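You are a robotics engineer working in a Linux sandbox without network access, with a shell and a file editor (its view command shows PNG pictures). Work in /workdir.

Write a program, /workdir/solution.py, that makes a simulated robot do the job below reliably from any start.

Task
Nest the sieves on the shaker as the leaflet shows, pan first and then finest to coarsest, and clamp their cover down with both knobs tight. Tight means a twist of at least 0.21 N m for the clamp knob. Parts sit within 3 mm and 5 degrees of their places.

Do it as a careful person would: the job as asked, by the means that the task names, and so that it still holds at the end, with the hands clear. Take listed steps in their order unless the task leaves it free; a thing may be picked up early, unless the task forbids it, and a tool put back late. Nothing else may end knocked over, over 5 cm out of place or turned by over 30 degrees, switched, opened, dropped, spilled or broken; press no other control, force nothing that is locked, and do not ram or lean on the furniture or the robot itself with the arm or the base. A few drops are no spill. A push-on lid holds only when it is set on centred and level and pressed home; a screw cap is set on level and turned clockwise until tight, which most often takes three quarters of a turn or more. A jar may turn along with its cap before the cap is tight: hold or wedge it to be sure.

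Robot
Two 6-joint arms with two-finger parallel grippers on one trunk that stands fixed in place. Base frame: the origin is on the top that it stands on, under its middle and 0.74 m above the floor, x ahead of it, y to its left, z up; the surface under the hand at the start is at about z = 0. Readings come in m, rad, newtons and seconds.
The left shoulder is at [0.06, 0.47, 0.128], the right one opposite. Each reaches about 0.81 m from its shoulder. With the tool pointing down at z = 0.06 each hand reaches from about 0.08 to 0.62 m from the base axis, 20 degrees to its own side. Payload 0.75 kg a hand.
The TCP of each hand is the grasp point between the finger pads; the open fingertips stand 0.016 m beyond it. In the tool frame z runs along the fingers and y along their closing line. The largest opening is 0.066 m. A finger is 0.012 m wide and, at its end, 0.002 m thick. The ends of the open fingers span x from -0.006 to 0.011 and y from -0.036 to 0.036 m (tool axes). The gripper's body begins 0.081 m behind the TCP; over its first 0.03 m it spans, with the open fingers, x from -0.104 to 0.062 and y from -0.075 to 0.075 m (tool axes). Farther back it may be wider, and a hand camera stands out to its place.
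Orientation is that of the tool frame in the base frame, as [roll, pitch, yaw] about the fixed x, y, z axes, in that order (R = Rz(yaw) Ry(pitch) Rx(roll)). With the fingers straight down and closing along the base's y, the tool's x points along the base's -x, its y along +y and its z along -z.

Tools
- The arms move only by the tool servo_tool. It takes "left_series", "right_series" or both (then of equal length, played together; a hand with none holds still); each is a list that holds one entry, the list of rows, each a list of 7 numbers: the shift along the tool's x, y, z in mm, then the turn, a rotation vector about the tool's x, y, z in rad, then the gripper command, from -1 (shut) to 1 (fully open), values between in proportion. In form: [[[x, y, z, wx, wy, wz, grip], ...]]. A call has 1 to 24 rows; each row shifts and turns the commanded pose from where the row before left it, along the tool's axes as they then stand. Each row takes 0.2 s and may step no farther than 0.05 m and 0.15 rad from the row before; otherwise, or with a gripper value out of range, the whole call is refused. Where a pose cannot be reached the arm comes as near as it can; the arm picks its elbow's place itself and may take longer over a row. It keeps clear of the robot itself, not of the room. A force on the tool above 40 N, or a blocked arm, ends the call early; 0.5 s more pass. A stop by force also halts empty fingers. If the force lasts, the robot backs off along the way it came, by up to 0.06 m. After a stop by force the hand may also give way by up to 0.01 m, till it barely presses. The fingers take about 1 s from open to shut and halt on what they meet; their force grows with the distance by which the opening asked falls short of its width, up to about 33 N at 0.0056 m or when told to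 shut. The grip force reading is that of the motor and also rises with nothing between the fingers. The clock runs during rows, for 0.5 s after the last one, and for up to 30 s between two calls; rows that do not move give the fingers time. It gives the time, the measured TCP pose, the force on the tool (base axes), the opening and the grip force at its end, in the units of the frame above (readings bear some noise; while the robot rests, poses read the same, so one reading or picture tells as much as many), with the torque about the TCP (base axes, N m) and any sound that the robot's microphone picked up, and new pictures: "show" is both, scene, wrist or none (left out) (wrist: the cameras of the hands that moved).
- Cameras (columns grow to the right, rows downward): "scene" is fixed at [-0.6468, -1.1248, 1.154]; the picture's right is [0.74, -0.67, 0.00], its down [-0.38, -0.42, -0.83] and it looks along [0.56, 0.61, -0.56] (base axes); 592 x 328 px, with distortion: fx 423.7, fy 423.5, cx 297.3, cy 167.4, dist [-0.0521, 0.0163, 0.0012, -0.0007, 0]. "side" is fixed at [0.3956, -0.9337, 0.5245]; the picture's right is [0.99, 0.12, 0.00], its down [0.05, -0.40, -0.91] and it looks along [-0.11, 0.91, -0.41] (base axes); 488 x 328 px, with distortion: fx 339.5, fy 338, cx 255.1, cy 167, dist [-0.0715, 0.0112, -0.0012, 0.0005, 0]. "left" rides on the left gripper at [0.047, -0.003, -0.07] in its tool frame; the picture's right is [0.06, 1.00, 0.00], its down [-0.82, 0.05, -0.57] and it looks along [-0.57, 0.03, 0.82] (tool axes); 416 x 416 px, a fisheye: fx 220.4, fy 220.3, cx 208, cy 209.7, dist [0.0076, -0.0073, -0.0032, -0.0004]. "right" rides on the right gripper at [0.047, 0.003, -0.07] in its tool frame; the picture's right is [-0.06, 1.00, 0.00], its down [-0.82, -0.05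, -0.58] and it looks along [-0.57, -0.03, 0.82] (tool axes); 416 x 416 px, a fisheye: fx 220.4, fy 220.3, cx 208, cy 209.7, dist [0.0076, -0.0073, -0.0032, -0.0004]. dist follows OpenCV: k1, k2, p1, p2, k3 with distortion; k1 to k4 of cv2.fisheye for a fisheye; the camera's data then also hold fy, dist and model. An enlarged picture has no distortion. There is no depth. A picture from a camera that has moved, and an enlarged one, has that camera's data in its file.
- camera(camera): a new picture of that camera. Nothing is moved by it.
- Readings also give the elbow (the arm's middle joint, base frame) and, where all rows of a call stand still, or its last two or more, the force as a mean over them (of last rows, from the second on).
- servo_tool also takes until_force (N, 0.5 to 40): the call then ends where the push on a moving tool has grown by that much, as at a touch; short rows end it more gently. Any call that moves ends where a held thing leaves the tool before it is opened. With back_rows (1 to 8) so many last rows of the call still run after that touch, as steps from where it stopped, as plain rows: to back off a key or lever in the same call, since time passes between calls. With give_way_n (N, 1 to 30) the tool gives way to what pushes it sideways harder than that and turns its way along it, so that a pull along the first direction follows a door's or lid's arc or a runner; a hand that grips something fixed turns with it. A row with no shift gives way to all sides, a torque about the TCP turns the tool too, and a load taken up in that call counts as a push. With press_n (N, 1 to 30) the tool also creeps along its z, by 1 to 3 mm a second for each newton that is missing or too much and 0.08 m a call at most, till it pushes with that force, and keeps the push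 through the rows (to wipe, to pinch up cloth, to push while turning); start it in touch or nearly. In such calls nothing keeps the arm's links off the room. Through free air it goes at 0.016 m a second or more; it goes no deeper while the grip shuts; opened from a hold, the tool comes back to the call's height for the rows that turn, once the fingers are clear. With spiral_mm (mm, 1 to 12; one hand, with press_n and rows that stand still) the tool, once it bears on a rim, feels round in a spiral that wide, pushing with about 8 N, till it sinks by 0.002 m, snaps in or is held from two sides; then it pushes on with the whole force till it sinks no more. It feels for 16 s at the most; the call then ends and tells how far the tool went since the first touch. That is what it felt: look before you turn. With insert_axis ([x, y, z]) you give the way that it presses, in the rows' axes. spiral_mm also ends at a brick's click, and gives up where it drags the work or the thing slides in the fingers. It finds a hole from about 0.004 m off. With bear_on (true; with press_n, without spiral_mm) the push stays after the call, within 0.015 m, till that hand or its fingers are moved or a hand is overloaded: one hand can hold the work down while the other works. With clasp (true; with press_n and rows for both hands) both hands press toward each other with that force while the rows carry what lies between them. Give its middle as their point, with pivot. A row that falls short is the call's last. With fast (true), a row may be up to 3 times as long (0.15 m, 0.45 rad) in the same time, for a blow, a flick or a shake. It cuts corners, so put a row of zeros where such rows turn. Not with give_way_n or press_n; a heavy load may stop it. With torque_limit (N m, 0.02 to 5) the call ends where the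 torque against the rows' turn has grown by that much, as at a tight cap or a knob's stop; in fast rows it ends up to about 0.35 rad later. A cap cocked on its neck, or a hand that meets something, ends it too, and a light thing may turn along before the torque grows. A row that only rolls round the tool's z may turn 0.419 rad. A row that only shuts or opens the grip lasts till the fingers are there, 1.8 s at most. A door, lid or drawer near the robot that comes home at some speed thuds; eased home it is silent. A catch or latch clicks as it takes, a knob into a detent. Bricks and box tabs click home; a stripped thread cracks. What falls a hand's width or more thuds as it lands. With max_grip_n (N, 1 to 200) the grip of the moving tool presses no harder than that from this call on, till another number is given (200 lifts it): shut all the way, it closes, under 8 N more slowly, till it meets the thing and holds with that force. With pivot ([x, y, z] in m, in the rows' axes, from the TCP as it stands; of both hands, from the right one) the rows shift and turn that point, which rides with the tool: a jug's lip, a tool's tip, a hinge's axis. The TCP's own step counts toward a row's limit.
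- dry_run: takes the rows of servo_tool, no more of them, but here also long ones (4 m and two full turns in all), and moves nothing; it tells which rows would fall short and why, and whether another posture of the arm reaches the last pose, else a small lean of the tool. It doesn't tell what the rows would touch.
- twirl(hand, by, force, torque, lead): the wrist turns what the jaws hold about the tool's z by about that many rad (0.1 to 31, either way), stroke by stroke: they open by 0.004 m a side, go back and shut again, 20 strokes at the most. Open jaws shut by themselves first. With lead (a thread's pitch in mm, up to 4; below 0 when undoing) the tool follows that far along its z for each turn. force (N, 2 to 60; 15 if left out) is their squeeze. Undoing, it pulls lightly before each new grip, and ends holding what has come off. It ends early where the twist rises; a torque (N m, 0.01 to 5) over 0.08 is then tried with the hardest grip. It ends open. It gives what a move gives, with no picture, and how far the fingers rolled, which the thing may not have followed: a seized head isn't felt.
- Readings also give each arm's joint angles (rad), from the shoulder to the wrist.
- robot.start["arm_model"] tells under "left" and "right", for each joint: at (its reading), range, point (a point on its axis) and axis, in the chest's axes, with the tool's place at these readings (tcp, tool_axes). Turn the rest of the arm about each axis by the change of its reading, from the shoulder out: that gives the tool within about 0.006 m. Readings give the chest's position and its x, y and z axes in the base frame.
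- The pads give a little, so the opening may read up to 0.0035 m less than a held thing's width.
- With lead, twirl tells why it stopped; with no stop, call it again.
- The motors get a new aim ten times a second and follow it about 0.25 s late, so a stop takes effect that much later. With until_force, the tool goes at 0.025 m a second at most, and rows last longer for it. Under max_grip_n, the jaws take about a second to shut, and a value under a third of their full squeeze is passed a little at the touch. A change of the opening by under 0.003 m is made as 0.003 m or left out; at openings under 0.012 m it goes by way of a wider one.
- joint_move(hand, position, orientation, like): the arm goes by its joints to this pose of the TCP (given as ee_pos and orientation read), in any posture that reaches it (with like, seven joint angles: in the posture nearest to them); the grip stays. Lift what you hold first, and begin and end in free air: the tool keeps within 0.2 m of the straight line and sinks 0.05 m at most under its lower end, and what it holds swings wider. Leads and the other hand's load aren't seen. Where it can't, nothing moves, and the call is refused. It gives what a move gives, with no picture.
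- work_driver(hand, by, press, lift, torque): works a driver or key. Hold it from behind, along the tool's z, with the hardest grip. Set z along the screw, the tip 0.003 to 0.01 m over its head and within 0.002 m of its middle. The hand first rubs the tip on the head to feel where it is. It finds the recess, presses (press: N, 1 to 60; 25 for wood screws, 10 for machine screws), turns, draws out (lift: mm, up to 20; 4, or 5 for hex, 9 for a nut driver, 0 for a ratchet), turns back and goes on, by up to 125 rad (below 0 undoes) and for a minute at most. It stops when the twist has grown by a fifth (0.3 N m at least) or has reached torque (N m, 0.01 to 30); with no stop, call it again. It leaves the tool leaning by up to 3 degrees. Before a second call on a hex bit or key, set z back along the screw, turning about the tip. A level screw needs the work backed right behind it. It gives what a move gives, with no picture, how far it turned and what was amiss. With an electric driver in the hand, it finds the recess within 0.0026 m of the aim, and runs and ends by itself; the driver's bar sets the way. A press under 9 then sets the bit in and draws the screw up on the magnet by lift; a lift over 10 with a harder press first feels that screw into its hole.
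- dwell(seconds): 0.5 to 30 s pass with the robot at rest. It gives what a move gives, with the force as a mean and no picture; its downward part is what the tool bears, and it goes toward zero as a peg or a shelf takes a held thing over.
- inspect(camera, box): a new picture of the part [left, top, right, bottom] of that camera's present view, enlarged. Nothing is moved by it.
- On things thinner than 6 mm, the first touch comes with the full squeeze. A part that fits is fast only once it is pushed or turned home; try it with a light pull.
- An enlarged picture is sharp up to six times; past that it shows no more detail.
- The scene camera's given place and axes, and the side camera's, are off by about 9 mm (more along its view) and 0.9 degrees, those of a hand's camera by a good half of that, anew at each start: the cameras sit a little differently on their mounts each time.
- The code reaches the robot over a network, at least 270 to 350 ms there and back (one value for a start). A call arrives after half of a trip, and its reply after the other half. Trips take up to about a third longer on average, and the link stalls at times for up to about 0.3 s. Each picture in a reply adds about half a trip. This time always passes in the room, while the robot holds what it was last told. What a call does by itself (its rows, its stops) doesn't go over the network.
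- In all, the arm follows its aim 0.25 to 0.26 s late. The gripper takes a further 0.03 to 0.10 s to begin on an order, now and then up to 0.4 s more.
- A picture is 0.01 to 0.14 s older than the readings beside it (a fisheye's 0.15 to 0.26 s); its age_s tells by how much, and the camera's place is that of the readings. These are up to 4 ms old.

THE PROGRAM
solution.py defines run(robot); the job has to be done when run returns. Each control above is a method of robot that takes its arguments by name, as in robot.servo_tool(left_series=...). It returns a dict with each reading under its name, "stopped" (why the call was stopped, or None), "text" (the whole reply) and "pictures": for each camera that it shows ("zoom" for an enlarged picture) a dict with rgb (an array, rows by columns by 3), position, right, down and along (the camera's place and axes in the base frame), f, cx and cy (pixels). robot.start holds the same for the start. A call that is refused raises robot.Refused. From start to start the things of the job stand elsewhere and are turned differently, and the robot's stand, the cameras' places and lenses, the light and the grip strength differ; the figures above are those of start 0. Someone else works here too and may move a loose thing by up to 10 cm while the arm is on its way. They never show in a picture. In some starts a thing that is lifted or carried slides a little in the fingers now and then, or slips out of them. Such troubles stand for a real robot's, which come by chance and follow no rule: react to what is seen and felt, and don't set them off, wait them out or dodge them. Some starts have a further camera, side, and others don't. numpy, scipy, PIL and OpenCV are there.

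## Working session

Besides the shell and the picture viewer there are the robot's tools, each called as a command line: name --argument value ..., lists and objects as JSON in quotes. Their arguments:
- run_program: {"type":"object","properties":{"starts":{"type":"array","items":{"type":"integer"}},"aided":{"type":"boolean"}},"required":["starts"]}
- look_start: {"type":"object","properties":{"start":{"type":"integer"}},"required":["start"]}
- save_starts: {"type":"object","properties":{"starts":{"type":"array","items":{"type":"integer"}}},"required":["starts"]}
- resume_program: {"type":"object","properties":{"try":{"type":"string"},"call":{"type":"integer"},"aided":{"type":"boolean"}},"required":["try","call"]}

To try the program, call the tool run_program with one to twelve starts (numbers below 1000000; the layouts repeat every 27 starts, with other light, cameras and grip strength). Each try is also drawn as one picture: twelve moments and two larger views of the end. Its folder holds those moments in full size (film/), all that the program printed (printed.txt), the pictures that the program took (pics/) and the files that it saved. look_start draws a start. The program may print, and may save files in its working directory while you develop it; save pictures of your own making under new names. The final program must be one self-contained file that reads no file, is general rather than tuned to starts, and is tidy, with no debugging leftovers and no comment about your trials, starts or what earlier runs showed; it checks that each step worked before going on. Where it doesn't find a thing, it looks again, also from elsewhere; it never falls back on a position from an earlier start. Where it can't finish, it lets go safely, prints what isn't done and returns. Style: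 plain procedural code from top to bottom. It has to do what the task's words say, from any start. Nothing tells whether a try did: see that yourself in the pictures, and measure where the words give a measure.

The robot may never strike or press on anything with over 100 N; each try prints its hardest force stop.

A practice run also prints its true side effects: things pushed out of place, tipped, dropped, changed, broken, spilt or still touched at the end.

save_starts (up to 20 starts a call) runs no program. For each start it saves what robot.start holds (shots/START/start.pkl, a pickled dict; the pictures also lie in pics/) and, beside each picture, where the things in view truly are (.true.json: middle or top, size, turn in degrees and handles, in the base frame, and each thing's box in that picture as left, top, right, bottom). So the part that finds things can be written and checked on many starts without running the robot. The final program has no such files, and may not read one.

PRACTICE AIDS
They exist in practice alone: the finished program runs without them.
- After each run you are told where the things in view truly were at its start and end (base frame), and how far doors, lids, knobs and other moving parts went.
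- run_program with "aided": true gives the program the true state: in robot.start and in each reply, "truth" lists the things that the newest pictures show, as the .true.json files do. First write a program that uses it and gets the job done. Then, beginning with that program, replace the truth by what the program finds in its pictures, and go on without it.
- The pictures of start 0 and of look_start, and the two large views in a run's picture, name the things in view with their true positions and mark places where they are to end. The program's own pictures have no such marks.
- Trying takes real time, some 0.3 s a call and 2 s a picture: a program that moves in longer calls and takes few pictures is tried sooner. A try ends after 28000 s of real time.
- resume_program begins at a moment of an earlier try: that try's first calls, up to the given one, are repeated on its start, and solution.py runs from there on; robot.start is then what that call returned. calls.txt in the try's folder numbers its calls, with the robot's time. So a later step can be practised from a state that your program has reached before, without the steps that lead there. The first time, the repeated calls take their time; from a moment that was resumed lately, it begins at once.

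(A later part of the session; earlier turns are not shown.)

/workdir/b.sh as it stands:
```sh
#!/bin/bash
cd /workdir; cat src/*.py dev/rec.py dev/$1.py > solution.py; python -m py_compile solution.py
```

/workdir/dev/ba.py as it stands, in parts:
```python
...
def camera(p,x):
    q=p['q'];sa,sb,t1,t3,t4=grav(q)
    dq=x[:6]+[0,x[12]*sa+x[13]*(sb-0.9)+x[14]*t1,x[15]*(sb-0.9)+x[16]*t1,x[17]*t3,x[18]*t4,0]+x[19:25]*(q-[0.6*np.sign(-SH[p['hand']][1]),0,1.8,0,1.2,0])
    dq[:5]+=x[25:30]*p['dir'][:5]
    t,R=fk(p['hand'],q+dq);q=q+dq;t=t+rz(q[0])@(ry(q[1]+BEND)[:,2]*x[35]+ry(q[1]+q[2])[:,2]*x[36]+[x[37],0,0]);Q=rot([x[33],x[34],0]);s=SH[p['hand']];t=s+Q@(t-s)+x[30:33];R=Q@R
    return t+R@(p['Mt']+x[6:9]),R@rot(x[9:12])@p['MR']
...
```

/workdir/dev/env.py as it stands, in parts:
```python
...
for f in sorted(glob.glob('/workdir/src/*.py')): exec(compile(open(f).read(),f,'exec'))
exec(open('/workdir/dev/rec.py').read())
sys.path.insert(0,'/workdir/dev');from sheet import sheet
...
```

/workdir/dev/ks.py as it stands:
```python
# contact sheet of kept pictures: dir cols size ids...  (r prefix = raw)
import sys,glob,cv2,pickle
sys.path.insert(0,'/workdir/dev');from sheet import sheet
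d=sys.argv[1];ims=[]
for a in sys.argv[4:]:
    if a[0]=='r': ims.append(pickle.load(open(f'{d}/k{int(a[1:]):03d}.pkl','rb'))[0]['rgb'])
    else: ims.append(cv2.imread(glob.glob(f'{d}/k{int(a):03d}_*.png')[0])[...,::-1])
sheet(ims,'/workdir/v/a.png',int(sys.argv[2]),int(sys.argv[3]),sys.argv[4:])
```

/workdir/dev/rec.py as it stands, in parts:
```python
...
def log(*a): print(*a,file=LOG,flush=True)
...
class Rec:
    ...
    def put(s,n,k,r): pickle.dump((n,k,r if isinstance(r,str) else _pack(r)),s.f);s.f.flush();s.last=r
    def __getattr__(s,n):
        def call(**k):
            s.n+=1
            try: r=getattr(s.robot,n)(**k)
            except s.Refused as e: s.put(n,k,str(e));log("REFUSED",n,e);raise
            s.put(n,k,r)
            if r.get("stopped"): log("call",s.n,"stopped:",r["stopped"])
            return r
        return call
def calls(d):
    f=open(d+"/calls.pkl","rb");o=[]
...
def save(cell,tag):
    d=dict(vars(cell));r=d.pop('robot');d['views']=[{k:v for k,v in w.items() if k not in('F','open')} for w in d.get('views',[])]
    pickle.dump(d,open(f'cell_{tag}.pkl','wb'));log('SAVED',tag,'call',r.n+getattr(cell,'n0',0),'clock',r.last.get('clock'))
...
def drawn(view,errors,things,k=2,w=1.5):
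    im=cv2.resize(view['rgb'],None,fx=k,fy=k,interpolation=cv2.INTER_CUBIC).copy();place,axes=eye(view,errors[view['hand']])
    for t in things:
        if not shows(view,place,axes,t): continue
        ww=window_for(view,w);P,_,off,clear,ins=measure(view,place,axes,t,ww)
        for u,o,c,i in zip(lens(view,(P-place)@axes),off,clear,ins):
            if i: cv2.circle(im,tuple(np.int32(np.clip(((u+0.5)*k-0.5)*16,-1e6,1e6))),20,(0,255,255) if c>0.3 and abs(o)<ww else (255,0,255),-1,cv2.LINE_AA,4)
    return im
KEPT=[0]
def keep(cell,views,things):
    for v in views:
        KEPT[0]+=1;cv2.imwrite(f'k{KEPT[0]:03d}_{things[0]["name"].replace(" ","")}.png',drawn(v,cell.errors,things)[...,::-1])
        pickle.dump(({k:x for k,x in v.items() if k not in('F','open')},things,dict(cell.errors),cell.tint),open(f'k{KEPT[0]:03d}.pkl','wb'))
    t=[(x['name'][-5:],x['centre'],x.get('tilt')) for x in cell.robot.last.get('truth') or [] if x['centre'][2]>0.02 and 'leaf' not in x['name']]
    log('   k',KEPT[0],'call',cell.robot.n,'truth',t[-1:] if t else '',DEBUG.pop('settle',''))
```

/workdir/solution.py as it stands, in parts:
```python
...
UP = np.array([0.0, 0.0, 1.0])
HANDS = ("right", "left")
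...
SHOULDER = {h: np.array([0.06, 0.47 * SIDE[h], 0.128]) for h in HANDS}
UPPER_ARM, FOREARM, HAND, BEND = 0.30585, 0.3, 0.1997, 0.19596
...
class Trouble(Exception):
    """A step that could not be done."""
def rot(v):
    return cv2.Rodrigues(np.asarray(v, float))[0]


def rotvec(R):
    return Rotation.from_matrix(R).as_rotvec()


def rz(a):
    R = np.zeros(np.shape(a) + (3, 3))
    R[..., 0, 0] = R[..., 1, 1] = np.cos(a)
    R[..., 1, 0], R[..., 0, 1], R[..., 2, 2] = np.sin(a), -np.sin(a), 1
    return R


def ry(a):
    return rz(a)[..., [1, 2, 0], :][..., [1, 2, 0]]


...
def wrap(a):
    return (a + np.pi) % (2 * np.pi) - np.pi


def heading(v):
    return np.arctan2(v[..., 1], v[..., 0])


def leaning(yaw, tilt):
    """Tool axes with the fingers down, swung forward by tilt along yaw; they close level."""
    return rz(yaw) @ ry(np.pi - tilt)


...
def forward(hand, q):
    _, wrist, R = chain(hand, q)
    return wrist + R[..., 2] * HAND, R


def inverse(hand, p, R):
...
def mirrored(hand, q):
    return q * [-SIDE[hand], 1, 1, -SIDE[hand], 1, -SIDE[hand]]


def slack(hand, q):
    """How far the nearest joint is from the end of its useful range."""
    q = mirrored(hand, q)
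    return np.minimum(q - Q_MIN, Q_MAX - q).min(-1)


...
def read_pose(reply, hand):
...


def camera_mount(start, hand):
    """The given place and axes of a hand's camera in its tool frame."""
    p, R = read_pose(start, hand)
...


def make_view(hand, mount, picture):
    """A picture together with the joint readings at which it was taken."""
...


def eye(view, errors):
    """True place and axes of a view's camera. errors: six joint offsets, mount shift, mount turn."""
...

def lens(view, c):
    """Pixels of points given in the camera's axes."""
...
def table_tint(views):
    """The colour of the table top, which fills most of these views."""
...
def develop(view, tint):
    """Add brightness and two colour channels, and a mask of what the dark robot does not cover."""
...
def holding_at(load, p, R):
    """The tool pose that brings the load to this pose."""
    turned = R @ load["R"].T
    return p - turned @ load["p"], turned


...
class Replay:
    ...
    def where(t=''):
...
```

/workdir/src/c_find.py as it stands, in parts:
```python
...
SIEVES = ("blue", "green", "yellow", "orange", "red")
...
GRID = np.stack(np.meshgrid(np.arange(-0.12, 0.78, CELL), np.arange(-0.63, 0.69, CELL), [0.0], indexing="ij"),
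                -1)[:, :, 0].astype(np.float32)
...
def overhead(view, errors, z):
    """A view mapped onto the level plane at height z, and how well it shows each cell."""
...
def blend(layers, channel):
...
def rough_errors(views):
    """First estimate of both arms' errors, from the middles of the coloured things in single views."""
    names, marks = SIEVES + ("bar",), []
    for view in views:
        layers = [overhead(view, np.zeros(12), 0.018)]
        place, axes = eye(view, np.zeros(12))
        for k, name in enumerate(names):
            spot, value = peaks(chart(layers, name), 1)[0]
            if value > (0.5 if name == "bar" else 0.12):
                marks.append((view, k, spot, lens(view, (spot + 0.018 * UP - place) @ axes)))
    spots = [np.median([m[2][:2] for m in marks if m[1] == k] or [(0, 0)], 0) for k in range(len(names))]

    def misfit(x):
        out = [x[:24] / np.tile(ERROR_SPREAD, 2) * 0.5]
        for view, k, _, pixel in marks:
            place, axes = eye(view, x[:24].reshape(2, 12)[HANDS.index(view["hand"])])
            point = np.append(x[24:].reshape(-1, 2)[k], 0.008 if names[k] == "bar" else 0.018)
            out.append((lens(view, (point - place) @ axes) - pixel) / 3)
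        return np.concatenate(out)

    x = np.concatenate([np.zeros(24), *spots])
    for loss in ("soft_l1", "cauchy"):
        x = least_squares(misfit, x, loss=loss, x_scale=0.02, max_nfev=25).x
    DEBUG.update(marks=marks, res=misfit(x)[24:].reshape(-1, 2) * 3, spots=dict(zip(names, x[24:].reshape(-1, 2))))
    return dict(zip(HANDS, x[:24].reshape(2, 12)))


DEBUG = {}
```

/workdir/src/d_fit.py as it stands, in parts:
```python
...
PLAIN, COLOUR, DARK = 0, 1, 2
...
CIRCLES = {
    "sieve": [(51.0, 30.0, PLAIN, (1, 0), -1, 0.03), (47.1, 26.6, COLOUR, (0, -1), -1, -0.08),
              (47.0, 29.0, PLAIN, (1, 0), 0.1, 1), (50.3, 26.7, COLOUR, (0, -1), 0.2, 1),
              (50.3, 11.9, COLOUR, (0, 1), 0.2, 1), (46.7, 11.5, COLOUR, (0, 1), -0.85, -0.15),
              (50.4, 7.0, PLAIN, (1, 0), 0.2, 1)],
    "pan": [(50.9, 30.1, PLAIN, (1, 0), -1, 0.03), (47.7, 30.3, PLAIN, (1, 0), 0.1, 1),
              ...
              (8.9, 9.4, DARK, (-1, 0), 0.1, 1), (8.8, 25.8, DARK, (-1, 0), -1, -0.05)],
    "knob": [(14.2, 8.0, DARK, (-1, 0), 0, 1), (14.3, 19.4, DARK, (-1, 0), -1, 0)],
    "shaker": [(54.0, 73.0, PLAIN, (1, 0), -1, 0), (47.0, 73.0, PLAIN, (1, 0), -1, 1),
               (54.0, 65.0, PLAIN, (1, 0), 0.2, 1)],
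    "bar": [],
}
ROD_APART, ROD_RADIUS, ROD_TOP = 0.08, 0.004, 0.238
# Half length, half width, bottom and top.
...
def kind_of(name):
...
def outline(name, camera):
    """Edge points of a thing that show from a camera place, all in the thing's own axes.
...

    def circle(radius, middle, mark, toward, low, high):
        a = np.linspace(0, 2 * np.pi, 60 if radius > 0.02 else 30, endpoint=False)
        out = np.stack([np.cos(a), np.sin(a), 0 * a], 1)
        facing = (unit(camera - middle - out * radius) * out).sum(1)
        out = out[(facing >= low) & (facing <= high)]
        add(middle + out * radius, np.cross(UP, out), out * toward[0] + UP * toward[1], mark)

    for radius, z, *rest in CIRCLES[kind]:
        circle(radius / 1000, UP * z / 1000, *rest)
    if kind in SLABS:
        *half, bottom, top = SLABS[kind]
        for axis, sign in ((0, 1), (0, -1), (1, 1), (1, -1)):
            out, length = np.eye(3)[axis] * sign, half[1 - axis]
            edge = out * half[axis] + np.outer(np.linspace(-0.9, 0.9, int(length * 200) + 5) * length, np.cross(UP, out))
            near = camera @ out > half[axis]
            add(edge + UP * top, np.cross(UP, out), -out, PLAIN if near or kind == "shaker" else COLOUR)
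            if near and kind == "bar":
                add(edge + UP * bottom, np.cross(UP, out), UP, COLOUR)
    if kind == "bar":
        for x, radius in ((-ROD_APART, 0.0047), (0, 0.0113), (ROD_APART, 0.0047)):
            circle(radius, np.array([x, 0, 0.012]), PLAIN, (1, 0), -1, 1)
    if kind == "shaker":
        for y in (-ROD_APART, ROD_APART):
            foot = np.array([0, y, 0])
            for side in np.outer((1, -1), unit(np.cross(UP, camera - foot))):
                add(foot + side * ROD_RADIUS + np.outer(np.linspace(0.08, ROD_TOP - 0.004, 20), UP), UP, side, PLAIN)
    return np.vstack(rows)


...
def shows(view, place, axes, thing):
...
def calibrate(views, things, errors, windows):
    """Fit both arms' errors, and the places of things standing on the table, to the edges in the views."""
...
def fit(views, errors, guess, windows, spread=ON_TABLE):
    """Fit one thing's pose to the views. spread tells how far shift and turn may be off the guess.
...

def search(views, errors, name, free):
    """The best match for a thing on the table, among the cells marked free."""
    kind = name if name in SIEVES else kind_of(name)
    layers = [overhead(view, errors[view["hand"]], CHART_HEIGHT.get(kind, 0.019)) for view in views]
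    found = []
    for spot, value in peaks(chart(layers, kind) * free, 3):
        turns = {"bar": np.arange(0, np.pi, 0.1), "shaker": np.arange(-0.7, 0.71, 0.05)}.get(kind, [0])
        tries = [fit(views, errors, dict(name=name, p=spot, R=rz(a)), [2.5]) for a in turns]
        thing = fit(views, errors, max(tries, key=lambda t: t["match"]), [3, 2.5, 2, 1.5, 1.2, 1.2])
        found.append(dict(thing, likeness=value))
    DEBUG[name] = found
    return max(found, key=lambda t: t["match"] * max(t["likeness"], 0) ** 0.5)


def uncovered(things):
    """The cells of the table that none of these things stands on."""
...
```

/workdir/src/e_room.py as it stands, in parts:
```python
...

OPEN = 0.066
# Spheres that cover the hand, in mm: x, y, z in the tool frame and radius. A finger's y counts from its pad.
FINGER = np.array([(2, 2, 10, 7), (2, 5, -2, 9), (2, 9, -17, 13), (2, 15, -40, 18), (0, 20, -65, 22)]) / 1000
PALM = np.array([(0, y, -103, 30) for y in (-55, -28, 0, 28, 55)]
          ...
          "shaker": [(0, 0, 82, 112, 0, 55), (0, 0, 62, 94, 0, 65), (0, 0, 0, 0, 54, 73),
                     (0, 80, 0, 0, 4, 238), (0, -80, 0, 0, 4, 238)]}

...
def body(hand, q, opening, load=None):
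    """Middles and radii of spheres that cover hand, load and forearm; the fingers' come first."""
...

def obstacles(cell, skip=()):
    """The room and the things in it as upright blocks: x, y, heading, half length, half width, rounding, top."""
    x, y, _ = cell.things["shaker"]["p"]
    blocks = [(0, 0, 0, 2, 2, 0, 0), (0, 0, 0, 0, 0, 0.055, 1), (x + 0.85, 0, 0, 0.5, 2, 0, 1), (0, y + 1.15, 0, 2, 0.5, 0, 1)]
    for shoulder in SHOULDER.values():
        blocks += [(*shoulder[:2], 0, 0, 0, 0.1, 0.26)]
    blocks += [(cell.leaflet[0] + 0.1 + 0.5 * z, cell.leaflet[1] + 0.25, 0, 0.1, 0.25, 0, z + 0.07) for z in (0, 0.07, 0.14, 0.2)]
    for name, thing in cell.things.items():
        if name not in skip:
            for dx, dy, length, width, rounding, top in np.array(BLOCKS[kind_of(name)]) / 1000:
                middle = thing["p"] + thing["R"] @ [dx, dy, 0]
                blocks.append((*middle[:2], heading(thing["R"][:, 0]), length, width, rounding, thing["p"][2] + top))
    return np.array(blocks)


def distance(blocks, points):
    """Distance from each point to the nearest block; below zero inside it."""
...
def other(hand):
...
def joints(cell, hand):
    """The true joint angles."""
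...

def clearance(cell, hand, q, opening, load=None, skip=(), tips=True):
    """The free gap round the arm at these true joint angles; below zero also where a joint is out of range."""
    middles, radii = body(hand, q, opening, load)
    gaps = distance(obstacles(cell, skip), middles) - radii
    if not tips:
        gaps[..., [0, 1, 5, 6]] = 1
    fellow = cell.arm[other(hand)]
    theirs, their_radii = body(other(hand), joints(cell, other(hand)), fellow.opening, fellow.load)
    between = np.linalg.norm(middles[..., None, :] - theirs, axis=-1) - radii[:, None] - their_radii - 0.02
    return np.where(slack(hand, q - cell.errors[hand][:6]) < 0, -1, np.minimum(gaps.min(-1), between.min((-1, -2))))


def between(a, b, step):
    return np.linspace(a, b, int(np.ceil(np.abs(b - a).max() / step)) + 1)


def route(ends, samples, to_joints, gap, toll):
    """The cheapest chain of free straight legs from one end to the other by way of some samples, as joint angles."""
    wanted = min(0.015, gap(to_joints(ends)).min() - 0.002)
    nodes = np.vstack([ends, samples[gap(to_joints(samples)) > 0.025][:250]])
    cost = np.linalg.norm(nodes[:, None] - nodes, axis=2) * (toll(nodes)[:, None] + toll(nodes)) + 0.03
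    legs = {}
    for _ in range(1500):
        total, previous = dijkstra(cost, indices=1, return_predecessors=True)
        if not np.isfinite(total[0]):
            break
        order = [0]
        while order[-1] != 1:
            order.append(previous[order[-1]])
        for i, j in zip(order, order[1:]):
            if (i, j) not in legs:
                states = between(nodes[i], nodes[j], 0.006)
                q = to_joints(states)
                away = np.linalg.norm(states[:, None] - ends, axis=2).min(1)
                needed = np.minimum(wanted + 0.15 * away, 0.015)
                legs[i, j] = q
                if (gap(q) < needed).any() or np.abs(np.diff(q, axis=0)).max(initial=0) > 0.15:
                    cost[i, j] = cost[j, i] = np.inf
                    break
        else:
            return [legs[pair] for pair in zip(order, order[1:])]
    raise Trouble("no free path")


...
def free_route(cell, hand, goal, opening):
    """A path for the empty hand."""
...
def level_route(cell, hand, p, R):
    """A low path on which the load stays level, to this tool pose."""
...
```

View /workdir/v/a.png

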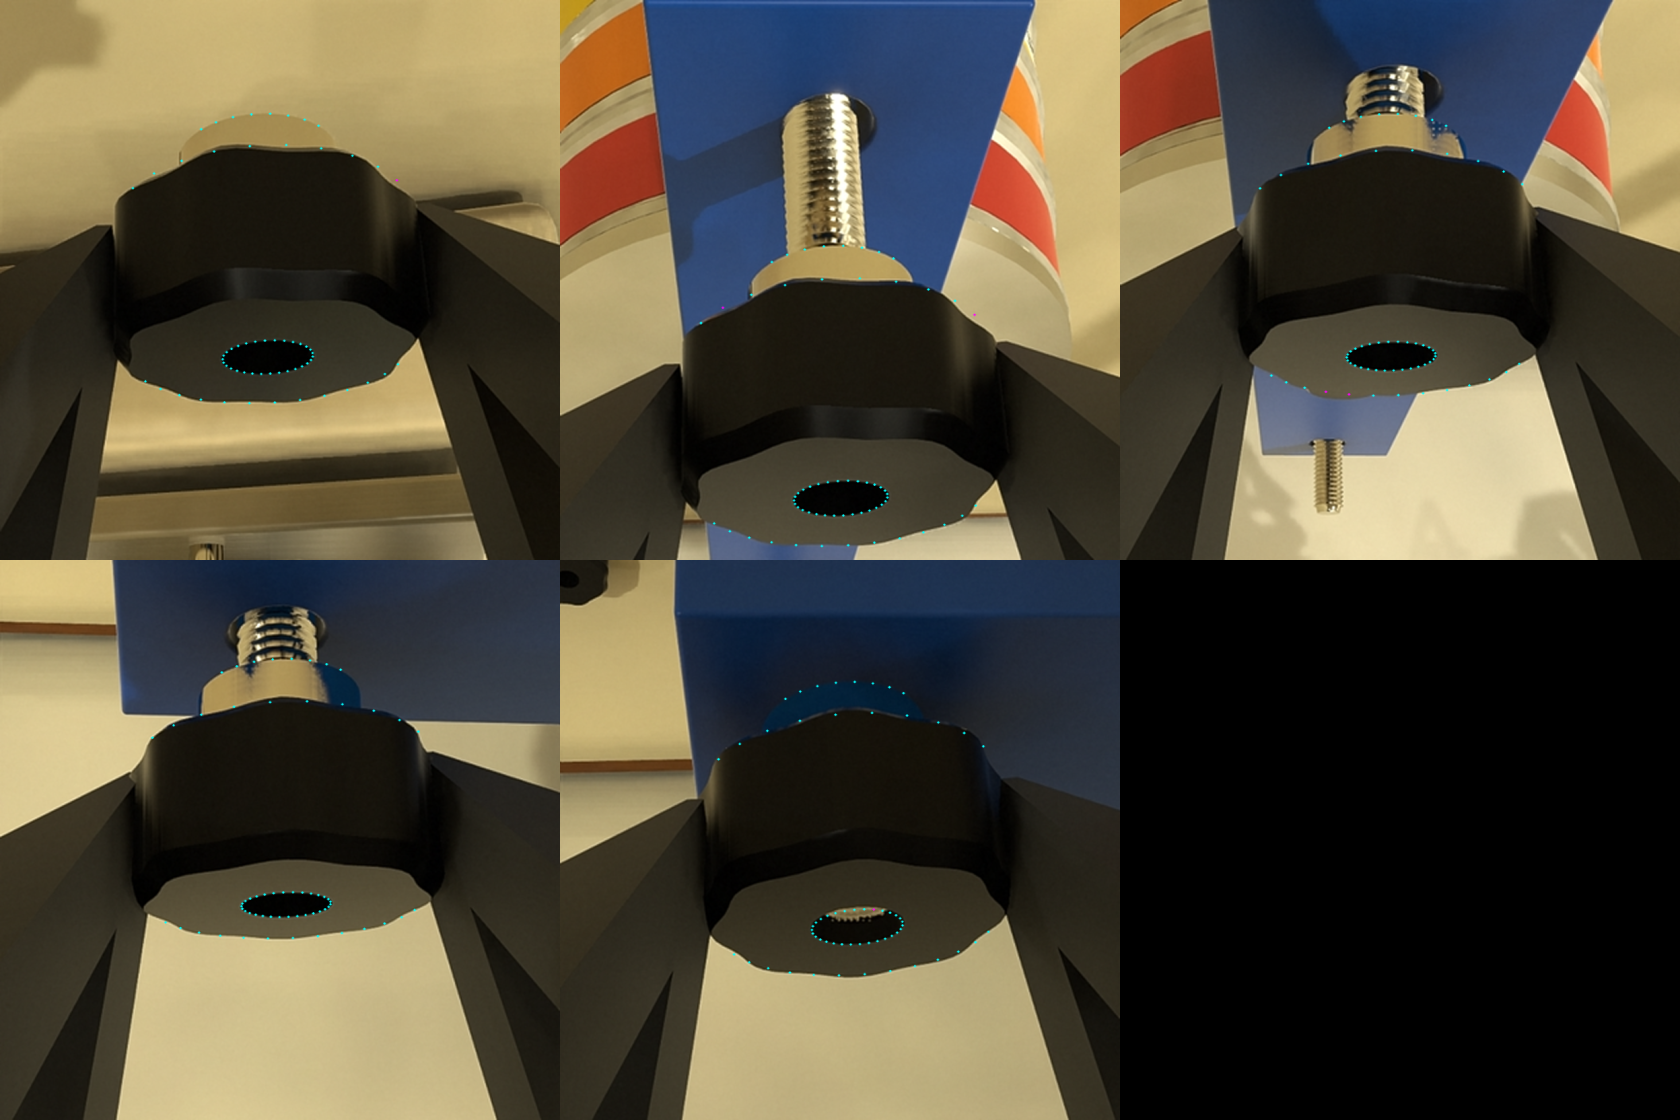

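```bash
cd /workdir; cp -r src src_v1; python - <<'E'
s=open('src/d_fit.py').read()
s=s.replace('''    "knob": [(14.2, 8.0, DARK, (-1, 0), 0, 1), (14.3, 19.4, DARK, (-1, 0), -1, 0)],
''','''    "knob": [(14.2, 8.0, DARK, (-1, 0), 0, 1), (14.3, 19.4, DARK, (-1, 0), -1, 0)],
    "near knob": [(14.6, 7.7, DARK, (-1, 0), 0.2, 1), (12.9, 21.0, DARK, (-1, 0), -1, -0.2),
                  (4.2, 21.0, DARK, (-1, 0), -1, 1), (8.3, 0.0, PLAIN, (1, 0), 0.5, 1)],
''')
s=s.replace('''    for radius, z, *rest in CIRCLES[kind]:
''','''    for radius, z, *rest in CIRCLES["near knob" if kind == "knob" and np.linalg.norm(camera) < 0.125 else kind]:
''')
s=s.replace("ROD_APART, ROD_RADIUS, ROD_TOP = 0.08, 0.004, 0.238","ROD_APART, ROD_RADIUS, ROD_TOP = 0.08, 0.004, 0.24")
s=s.replace("np.linspace(0.08, ROD_TOP - 0.004, 20)","np.linspace(0.08, ROD_TOP - 0.006, 20)")
s=s.replace('''def search(views, errors, name, free):''','''def refit(views, errors, guess, spread, starts=10):
    """The best of several fits that begin at the guess and round it."""
    steps = np.random.default_rng(0).normal(size=(starts, 6)) * spread * (np.arange(starts) > 0)[:, None]
    middle = guess["R"] @ UP * 0.015
    tries = [fit(views[:1], errors, dict(guess, p=guess["p"] + step[:3] + middle - rot(step[3:]) @ middle,
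                                         R=rot(step[3:]) @ guess["R"]), [9, 6, 4, 3, 2], spread) for step in steps]
    return fit(views, errors, max(tries, key=lambda t: t["match"]), [3, 2, 2, 1.7], spread)


def hidden_by(view, errors, thing):
    """A copy of a view in which the part that a thing covers does not count."""
    place, axes = eye(view, errors[view["hand"]])
    points = outline(thing["name"], thing["R"].T @ (place - thing["p"]))[:, :3]
    points = np.vstack([points, points * [0.92, 0.92, 0]]) @ thing["R"].T + thing["p"]
    hull = cv2.convexHull(lens(view, (points - place) @ axes).clip(-2000, 2000).astype(np.int32))
    return dict(view, open=cv2.erode(cv2.fillConvexPoly(view["open"].copy(), hull, 0), np.ones((7, 7), np.uint8)))


def unmasked(view):
    """A copy of a view in which dark things that touch the fingers count."""
    return dict(view, open=np.pad(np.ones_like(view["open"][4:-4, 4:-4]), 4))


def search(views, errors, name, free):''')
s=s.replace("    DEBUG[name] = found\n","")
open('src/d_fit.py','w').write(s)

s=open('src/c_find.py').read()
s=s[:s.index("    DEBUG.update(marks")]+'''    return dict(zip(HANDS, x[:24].reshape(2, 12)))


'''
open('src/c_find.py','w').write(s)

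s=open('src/e_room.py').read()
s=s.replace("(0, 80, 0, 0, 4, 238), (0, -80, 0, 0, 4, 238)","(0, 80, 0, 0, 4, 240), (0, -80, 0, 0, 4, 240)")
s=s.replace('''OPEN = 0.066
''','''OPEN = 0.066
PARKED = np.array([0.0, -0.4, 1.75, 0, 1.6, 0])
''')
s=s.replace('''def obstacles(cell, skip=()):''','''def obstacles(cell, skip=(), floor=0.0):''').replace("blocks = [(0, 0, 0, 2, 2, 0, 0),","blocks = [(0, 0, 0, 2, 2, 0, floor),")
a=s.index("def clearance(");b=s.index("def between(")
s=s[:a]+'''def clearance(cell, hand, q, opening, load=None, grasping=None):
    """The free gap round the arm at these true joint angles; below zero also where a joint is out of range.

    On its way the arm keeps above the height of the loose things; grasping a thing, its fingertips may go low."""
    middles, radii = body(hand, q, opening, load)
    if grasping:
        middles[..., [0, 1, 5, 6], 2] += 0.02
    gaps = distance(obstacles(cell, [grasping], 0 if grasping else 0.03), middles) - radii
    theirs, their_radii = body(other(hand), mirrored(other(hand), PARKED), OPEN)
    apart = np.linalg.norm(middles[..., None, :] - theirs[::2], axis=-1) - radii[:, None] - their_radii[::2] - 0.04
    return np.where(slack(hand, q - cell.errors[hand][:6]) < -0.06, -1, np.minimum(gaps.min(-1), apart.min((-1, -2))))


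'''+s[b:]
s=s.replace('''    nodes = np.vstack([ends, samples[gap(to_joints(samples)) > 0.025][:250]])''','''    if wanted < -0.5:
        raise Trouble("out of reach")
    nodes = np.vstack([ends, samples[gap(to_joints(samples)) > 0.025][:250]])''')
open('src/e_room.py','w').write(s)
E
cat > src/f_move.py <<'E'
# ---------------------------------------------------------------- moving

def note(cell, reply):
    """Keep the readings of a reply."""
    for hand, arm in cell.arm.items():
        if hand + "_joint angles" in reply:
            arm.q = inverse(hand, *read_pose(reply, hand))
            arm.width = reply[hand + "_gripper_width"]
            arm.force, arm.torque = np.array(reply[hand + "_force"]), np.array(reply[hand + "_wrist_torque"])
    return reply


def tool(cell, hand):
    """The true pose of the tool."""
    return forward(hand, joints(cell, hand))


def friction(q):
    """By how much each joint's aim must lead it: a share for its weight, and one toward the way it moves."""
    weight = 0.021 * np.sin(q[1] + BEND) + 0.01 * np.sin(q[1] + q[2])
    return (np.array([0, -weight, -0.0095, 0, -0.003, 0]),
            np.array([0.004, 0.0065 + 0.28 * abs(weight), 0.0095, 0.004, 0.004, 0.005]))


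def shorten(hand, first, aims):
    """Split the steps between aims that would be too long for one row."""
    out = []
    for a, b in zip([first, *aims], aims):
        (p0, R0), (p1, R1) = forward(hand, a), forward(hand, b)
        count = int(max(np.linalg.norm(p1 - p0) / 0.046, np.linalg.norm(rotvec(R1 @ R0.T)) / 0.138)) + 1
        out.extend(np.linspace(a, b, count + 1)[1:])
    return out


def send(cell, hand, aims, **options):
    """Run the arm through these aims, given as joint readings. Tells whether it ran them all.

    A new opening of the fingers gets a row of its own first. A stop is trouble unless an option asked for it."""
    arm, rows = cell.arm[hand], []
    aims = [arm.aim] * (arm.opening != arm.sent) + shorten(hand, arm.aim, aims)
    p0, R0 = forward(hand, arm.aim)
    for p, R in zip(*forward(hand, np.array(aims))):
        rows.append([*(R0.T @ (p - p0) * 1000).tolist(), *rotvec(R0.T @ R).tolist(), 2 * arm.opening / OPEN - 1])
        p0, R0 = p, R
    arm.sent = arm.opening
    for first in range(0, len(rows), 24):
        reply = note(cell, cell.robot.servo_tool(**{hand + "_series": [rows[first:first + 24]]}, **options))
        if reply["stopped"] or any("out of reach" in key for key in reply):
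            arm.aim, arm.lost = arm.q, True
            if not options:
                raise Trouble(f"the {hand} arm was stopped: {reply['stopped']}")
            return False
    arm.aim = aims[-1]
    return True


def jump(cell, hand, q):
    """Go by the joints to these readings, which also makes the aim known again."""
    arm, (p, R) = cell.arm[hand], forward(hand, q)
    arm.side = np.sign(q - arm.q) * (np.abs(q - arm.q) > 0.04)
    orientation = Rotation.from_matrix(R).as_euler("xyz")
    note(cell, cell.robot.joint_move(hand=hand, position=p.tolist(), orientation=orientation.tolist()))
    arm.aim, arm.lost = q, False


def follow(cell, hand, legs, step=0.028, trim=0.0, **options):
    """Follow legs of true joint angles in rows of this length, leading each joint by its friction.

    Up to trim of the error that the joints now show is made up for as well."""
    arm, aims = cell.arm[hand], []
    if arm.lost:
        jump(cell, hand, arm.q + friction(arm.q)[0])
        trim = 0.0
    last, (lead, band) = arm.q, friction(arm.q)
    bias = (arm.aim - arm.q - lead - band * arm.side).clip(-trim, trim)
    for leg in legs:
        p, R = forward(hand, leg)
        turned = Rotation.from_matrix(R[1:] @ np.swapaxes(R[:-1], 1, 2)).magnitude() if len(leg) > 1 else []
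        rows = np.cumsum([0, *np.maximum(np.linalg.norm(np.diff(p, axis=0), axis=1), np.multiply(turned, 0.28)) / step])
        for at in np.linspace(0, rows[-1], max(int(np.ceil(rows[-1])), 1) + 1)[1:]:
            q = np.array([np.interp(at, rows, column) for column in leg.T]) - cell.errors[hand][:6]
            moves = np.abs(q - last) > 0.002
            arm.side, last = np.where(moves, np.sign(q - last), arm.side), np.where(moves, q, last)
            lead, band = friction(q)
            aims.append(q + lead + band * arm.side + bias)
    return send(cell, hand, aims, **options)


def line(cell, hand, p, R, step=0.015, trim=0.015):
    """Move the tool straight to a pose."""
    p0, R0 = tool(cell, hand)
    share = np.linspace(0, 1, 25)[:, None]
    turns = Rotation.from_rotvec(share * rotvec(R @ R0.T)).as_matrix()
    leg = inverse(hand, p0 + share * (p - p0), turns @ R0)
    if slack(hand, leg[-1] - cell.errors[hand][:6]) < -0.1:
        raise Trouble("out of reach")
    follow(cell, hand, [leg], step, trim)


def rise(cell, hand, height, step=0.008):
    """Move the tool straight up, as far as the arm's reach allows."""
    p, R = tool(cell, hand)
    tops = p + np.linspace(0, height, 11)[:, None] * UP
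    within = slack(hand, inverse(hand, tops, R) - cell.errors[hand][:6]) > -0.03
    if within.any():
        line(cell, hand, tops[within][-1], R, step, 0.0)


def settle(cell, hand, p, R, points, within, height=0.002, lean=0.025, tries=6):
    """Work off the last error of the tool's pose, with the small joints where they can do it.

    within bounds the level error of these points of the tool frame, height their mean height and lean the turn."""
    arm, goal = cell.arm[hand], p + points @ R.T

    def miss(q):
        at, turned = forward(hand, q)
        off = goal - at - points @ turned.T
        return np.concatenate([off[:, :2].ravel() / within / len(off) ** 0.5, [off[:, 2].mean() / height],
                               rotvec(R @ turned.T) / lean])

    def size(error):
        return max(np.linalg.norm(error[:-4]), abs(error[-4]), np.linalg.norm(error[-3:]))

    for _ in range(tries):
        q = joints(cell, hand)
        error = miss(q)
        DEBUG.setdefault("settle", []).append(float(round(size(error), 1)))
        if size(error) < 1:
            return
        J = np.stack([error - miss(q + step) for step in np.eye(6) * 1e-6], 1) / 1e-6
        for used in ([3, 4, 5], [2, 3, 4, 5], [0, 3, 4, 5], [0, 2, 3, 4, 5], [1, 2, 3, 4, 5], [0, 1, 2, 3, 4, 5]):
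            change = np.zeros(6)
            change[used] = np.linalg.solve(J[:, used].T @ J[:, used] + 300 * np.eye(len(used)), J[:, used].T @ error)
            if size(error - J @ change) < 0.8:
                break
        side = np.where(np.abs(change) > 0.001, np.sign(change), arm.side)
        aim = arm.aim + 0.8 * change.clip(-0.03, 0.03) * (side * change > 0) + 0.6 * friction(q)[1] * (side - arm.side)
        arm.side = side
        send(cell, hand, [aim] * 3)


def set_opening(cell, hand, opening):
    arm = cell.arm[hand]
    arm.opening = opening
    send(cell, hand, [arm.aim])


def travel(cell, hand, goal):
    """Take the empty hand to these true joint angles. Only one arm is out at a time."""
    park(cell, other(hand))
    arm = cell.arm[hand]
    arm.parked = False
    follow(cell, hand, free_route(cell, hand, goal, OPEN))


def park(cell, hand):
    arm = cell.arm[hand]
    if not arm.parked:
        follow(cell, hand, free_route(cell, hand, mirrored(hand, PARKED), OPEN))
        arm.parked = True


# ---------------------------------------------------------------- looking

def snapshot(cell, hand):
    """A picture from a hand's camera, once the arm has come to rest."""
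    note(cell, cell.robot.dwell(seconds=0.5))
    view = make_view(hand, cell.mount[hand], cell.robot.camera(camera=hand)["pictures"][hand])
    return develop(view, cell.tint[hand]) if hand in cell.tint else view


def close_up(cell, view, point, radius):
    """An enlarged picture of a point that the present wide view shows."""
    place, axes = eye(view, cell.errors[view["hand"]])
    half = int(np.clip(view["f"] * radius / np.linalg.norm(point - place), 35, 150))
    u, v = np.clip(lens(view, (point - place) @ axes), half + 1, len(view["rgb"]) - half - 2).astype(int).tolist()
    picture = cell.robot.inspect(camera=view["hand"], box=[u - half, v - half, u + half, v + half])["pictures"]["zoom"]
    return develop(make_view(view["hand"], view["mount"], picture), cell.tint[view["hand"]])


def viewpoints(cell, hand, point, count, far, low, skip=()):
    """Well spread, free postures from which a hand's camera sees a point: up to that far, from above that angle."""
    (offset, _), random, drawn = cell.mount[hand], cell.random.uniform, 3000
    toward = leaning(random(-np.pi, np.pi, drawn), np.pi / 2 - random(low, low + 1.1, drawn).clip(None, 1.5))
    places = point - toward[..., 2] * random(far - 0.09, far, (drawn, 1))
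    R = toward @ rz(random(-1.2, 1.2, drawn)) @ ry(random(-0.05, 0.25, drawn))
    q = inverse(hand, places - R @ offset, R)
    usable = (slack(hand, q) > 0.1) & (q[:, 2] > 0.9)
    q, places = q[usable], places[usable]
    rays = places[:, None] + (point - places)[:, None] * np.linspace(0, 0.85, 20)[:, None]
    usable = (clearance(cell, hand, q, OPEN) > 0.03) & (distance(obstacles(cell, skip), rays).min(1) > 0.003)
    q, marks = q[usable], np.hstack([places, 0.06 * q])[usable]
    chosen = [np.linalg.norm(q - joints(cell, hand), axis=1).argmin()] if len(q) else []
    while 0 < len(chosen) < count:
        chosen.append(np.linalg.norm(marks[:, None] - marks[chosen], axis=2).min(1).argmax())
    return q[chosen]


SURVEY = np.array([[-0.29, -0.44, 2.17, 0.57, 1.36, -1.02], [0.55, -0.06, 1.32, -0.28, 2.02, -1.19],
                   [0.68, 0.23, 1.02, 0.26, 1.47, -0.8], [1.19, -0.29, 1.7, -0.13, 1.95, 0.07],
                   [1.0, 0.0, 1.24, 0.35, 1.68, 1.17], [1.01, -0.27, 1.74, 0.27, 1.73, 1.33],
                   [0.59, -0.26, 1.63, 0.37, 1.88, 0.66], [0.3, 0.21, 0.97, 0.31, 2.08, 0.83]])
KNOBS = ("knob 1", "knob 2")
LOOSE = ("bar",) + SIEVES + ("cover", "pan") + KNOBS
LEAST_LIKENESS = {"bar": 0.45, "sieve": 0.07, "cover": 0.3, "pan": 0.45, "knob": 0.5, "shaker": 0.45}


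def convincing(thing):
    return thing["match"] > 0.43 and thing["likeness"] > LEAST_LIKENESS[kind_of(thing["name"])]


def find_leaflet(views, errors, things):
    """The near right corner of the leaflet's foot: the paper is the largest patch that is bluer than the table."""
    blue = blend([overhead(v, errors[v["hand"]], 0.005) for v in views], lambda F: F[..., 2])
    beyond = GRID - things["shaker"]["p"]
    paper = (blue > 0.07) & uncovered(things.values()) & (beyond[..., 0] > 0) & (np.abs(beyond[..., 1] - 0.3) < 0.3)
    paper = cv2.morphologyEx(paper.astype(np.uint8), cv2.MORPH_OPEN, np.ones((5, 5), np.uint8))
    labels = cv2.connectedComponents(paper)[1]
    patch = GRID[labels == np.bincount(labels.ravel(), minlength=2)[1:].argmax() + 1]
    if len(patch) < 500:
        raise Trouble("the leaflet was not found")
    x = np.percentile(patch[:, 0], 0.5)
    return np.array([x, patch[patch[:, 0] < x + 0.06, 1].min()]) - 0.005


def survey(cell):
    """Look the table over with both hands; find the things and the arms' errors."""
    views = []
    for hand in HANDS:
        taken = []
        for q in SURVEY:
            jump(cell, hand, mirrored(hand, q))
            taken.append(snapshot(cell, hand))
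        jump(cell, hand, mirrored(hand, PARKED))
        cell.tint[hand] = table_tint(taken)
        views += [develop(view, cell.tint[hand]) for view in taken]
    cell.errors = rough_errors(views)
    for names, windows in ((LOOSE[:6], [4, 3, 2, 1.5]), (("shaker",) + LOOSE[6:], [2, 1.5, 1.2, 1])):
        for name in names:
            cell.things[name] = search(views, cell.errors, name, uncovered(cell.things.values()))
        calibrate(views, list(cell.things.values()), cell.errors, windows)
    cell.leaflet = find_leaflet(views, cell.errors, cell.things)
    return views


def study_shaker(cell, views):
    """Look closely at the shaker from several sides, to know it and the arms' errors best where it counts."""
    shaker = cell.things["shaker"]
    for hand in HANDS:
        for q in viewpoints(cell, hand, shaker["p"] + 0.13 * UP, 3, 0.26, 0.1, ["shaker"]):
            travel(cell, hand, q)
            view = snapshot(cell, hand)
            views += [view, close_up(cell, view, shaker["p"] + 0.07 * UP, 0.065)]
    calibrate(views, list(cell.things.values()), cell.errors, [2, 1.5, 1.2, 1, 1, 1])
    for name in LOOSE:
        thing = fit(views, cell.errors, cell.things[name], [1.2])
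        log("survey", name, thing["p"][:2], round(thing["likeness"], 2), round(thing["match"], 2))
        if not convincing(thing):
            forget(cell, name)


def forget(cell, name):
    """Note that a thing is no longer where it was thought to be."""
    cell.missing[name] = cell.things.pop(name)["p"] * [1, 1, 0]


def look_for(cell, name):
    """Find a thing on the table again: first round the place where it was last, then everywhere."""
    spot, views = cell.missing[name], []
    hands = sorted(HANDS, key=lambda hand: np.linalg.norm(spot - SHOULDER[hand]))
    rounds = [(hand, viewpoints(cell, hand, spot + 0.02 * UP, 2, 0.33, 0.7), 0.17) for hand in hands]
    for hand in hands:
        postures = mirrored(hand, SURVEY)
        rounds.append((hand, postures[clearance(cell, hand, postures, OPEN) > 0.02], 1))
    for hand, postures, radius in rounds:
        for q in postures:
            travel(cell, hand, q)
            views.append(snapshot(cell, hand))
        if len(postures):
            free = uncovered(cell.things.values()) & (np.linalg.norm(GRID - spot, axis=2) < radius)
            thing = search(views, cell.errors, name, free)
            log("   look_for", name, thing["p"], round(thing["likeness"], 2), round(thing["match"], 2))
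            keep(cell, views[-len(postures):][:2], [thing])
            if convincing(thing):
                cell.things[name] = thing
                del cell.missing[name]
                return
    raise Trouble(f"the {name} was not found")


E
cat > src/g_carry.py <<'E'
# ---------------------------------------------------------------- picking and carrying

PAD = np.array([0.0025, 0, 0.009])
# Where the pads meet each thing, in its own axes, and how wide the fingers are opened for it.
RIM_GRIPS = [(0, 0.0487, 0.0235), (0, -0.0487, 0.0235)], 0.026
GRIPS = {"sieve": RIM_GRIPS, "pan": RIM_GRIPS, "cover": ([(0, 0, 0.021)], 0.04), "knob": ([(0, 0, 0.0145)], 0.05),
         "bar": ([(-0.03, 0, 0.011), (0, 0, 0.011), (0.03, 0, 0.011)], 0.056)}
TILTS = np.radians(np.arange(-45, 51, 5))
# How far a pose may be off its guess, as shift and turn.
NEARLY_THERE = np.array([0.004, 0.004, 0.001, 0.005, 0.005, 0.03])
UNSURE = np.array([0.003, 0.003, 0.003, 0.07, 0.07, 0.03])
SEEN = 0.42


def compose(a, b):
    """The pose b, given in the frame a, as seen from outside. Each may be one pose or many."""
    return a[0] + (a[1] @ b[0][..., None])[..., 0], a[1] @ b[1]


def invert(a):
    return -a[1].T @ a[0], a[1].T


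def pose(thing):
    return thing["p"], thing["R"]


def lean(thing):
    return np.linalg.norm(thing["R"][:2, 2])


def holds(name):
    """Ways to hold a thing, as poses of the tool in the thing's axes, and a mark-down for the odd ones."""
    points = np.array(GRIPS[kind_of(name)][0])
    tilts = np.repeat(TILTS, len(points))
    R = leaning(0 * tilts, tilts)
    return (np.tile(points, (len(TILTS), 1)) - R @ PAD, R), 1 - 0.45 * np.abs(tilts - 0.45)


def turned_holds(name, hold):
    """A hold, or many, in all the turns about the thing's upright axis that come to the same."""
    turns = rz(np.arange(0, 2 * np.pi, np.pi if name == "bar" else np.pi / 18))
    return compose((np.zeros(3), turns), (hold[0][..., None, :], hold[1][..., None, :, :]))


def ease(cell, hand, name, p, R, height):
    """How roomy and how well within reach these tool poses are, also when raised; zero where they won't do."""
    merit = np.full(p.shape[:-1], 0.03)
    for lifted in (height, 0):
        q = inverse(hand, p + lifted * UP, R)
        merit = np.minimum(merit, 0.1 * slack(hand, q - cell.errors[hand][:6]))
        live = merit > 0
        merit[live] = np.minimum(merit[live], clearance(cell, hand, q[live], GRIPS[kind_of(name)][1], grasping=name) - 0.002)
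    return merit.clip(0) * (1 - 0.1 * (np.abs(q[..., 5]) - 1.2).clip(0) - 0.7 * (1.1 - q[..., 2]).clip(0, 1))


def access(cell, name, place):
    """The ease of each hold on a thing at this pose, by hand, hold and turn."""
    ways, liking = holds(name)
    p, R = compose(place, turned_holds(name, ways))
    return np.array([ease(cell, hand, name, p, R, 0.04) for hand in HANDS]) * liking[:, None]


def link(a, b):
    """For each hand and hold, how well it serves at two places with this access."""
    a, b = a.max(2), b.max(2)
    return np.minimum(a, b) * (1 + 10 * (a + b))


def free_spots(cell, name, count):
    """Poses on the open table, within the arms' reach, where a thing can be set down."""
    spots = cell.random.uniform([0.12, -0.5, 0.004], [0.55, 0.5, 0.004], (1500, 3))
    size = {"bar": 0.1, "knob": 0.03}.get(kind_of(name), 0.055)
    room = distance(obstacles(cell, [name])[1:], spots) - size
    spots = spots[room > min(0.04, np.percentile(room, 90))][:count] * [1, 1, 0]
    return [(spot, rz(cell.random.uniform(0, np.pi))) for spot in spots]


def plan(cell, name, goal):
    """The hand and hold with which to take a thing, and a stop on the table if no hold serves all the way."""
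    here, there = access(cell, name, pose(cell.things[name])), access(cell, name, goal)
    merits, stop = link(here, there), None
    best = 1.6 * merits.max()
    if merits.max() < 0.008:
        for spot in free_spots(cell, name, 60 if name == "bar" else 25):
            between_them = access(cell, name, spot)
            first = link(here, between_them)
            merit = min(first.max(), link(between_them, there).max()) + 0.01 * link(between_them, there).max()
            if merit > best:
                best, merits, stop = merit, first, spot
    if merits.max() <= 0:
        raise Trouble(f"the {name} is out of reach")
    k, way = np.unravel_index(merits.argmax(), merits.shape)
    p, R = turned_holds(name, holds(name)[0])
    turn = here[k, way].argmax()
    log(name, HANDS[k], "merit %.4f" % merits.max(), "tilt", np.degrees(np.arcsin(holds(name)[0][1][way][0, 2])).round(), "stop", stop and stop[0], "call", cell.robot.n)
    return HANDS[k], (p[way, turn], R[way, turn]), stop


def check_place(cell, hand, name):
    """Measure where a thing stands, from the hand above it."""
    view, thing = snapshot(cell, hand), cell.things[name]
    seen = refit([view], cell.errors, thing, UNSURE if thing["p"][2] > 0.005 else NEARLY_THERE)
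    log("   hover", name, ((seen["p"] - thing["p"]) * 1e3).round(1), round(seen["match"], 2), seen["count"])
    keep(cell, [view], [seen])
    if seen["match"] < SEEN:
        forget(cell, name)
        raise Trouble(f"the {name} is not where it was")
    cell.things[name] = seen


def load_pose(cell, hand):
    """The load as a thing in the room."""
    load = cell.arm[hand].load
    p, R = compose(tool(cell, hand), pose(load))
    return dict(load, p=p, R=R)


def measure_load(cell, hand):
    """Measure how the load sits in the fingers. Gives the view."""
    arm, view = cell.arm[hand], snapshot(cell, hand)
    guess, views = load_pose(cell, hand), [view]
    if guess["name"] in KNOBS:
        views = [unmasked(view), unmasked(close_up(cell, view, guess["p"] + 0.012 * UP, 0.024))]
    seen = refit(views, cell.errors, guess, UNSURE)
    if seen["match"] < SEEN + 0.1:
        seen = max(seen, refit(views, cell.errors, guess, 2.5 * UNSURE, 60), key=lambda t: t["match"])
    log("   load", ((seen["p"] - guess["p"]) * 1e3).round(1), "turn", np.degrees(rotvec(seen["R"] @ guess["R"].T)).round(1), round(seen["match"], 2), seen["count"], "width", arm.width)
    keep(cell, views, [seen])
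    if seen["match"] < SEEN or arm.width < 0.0005:
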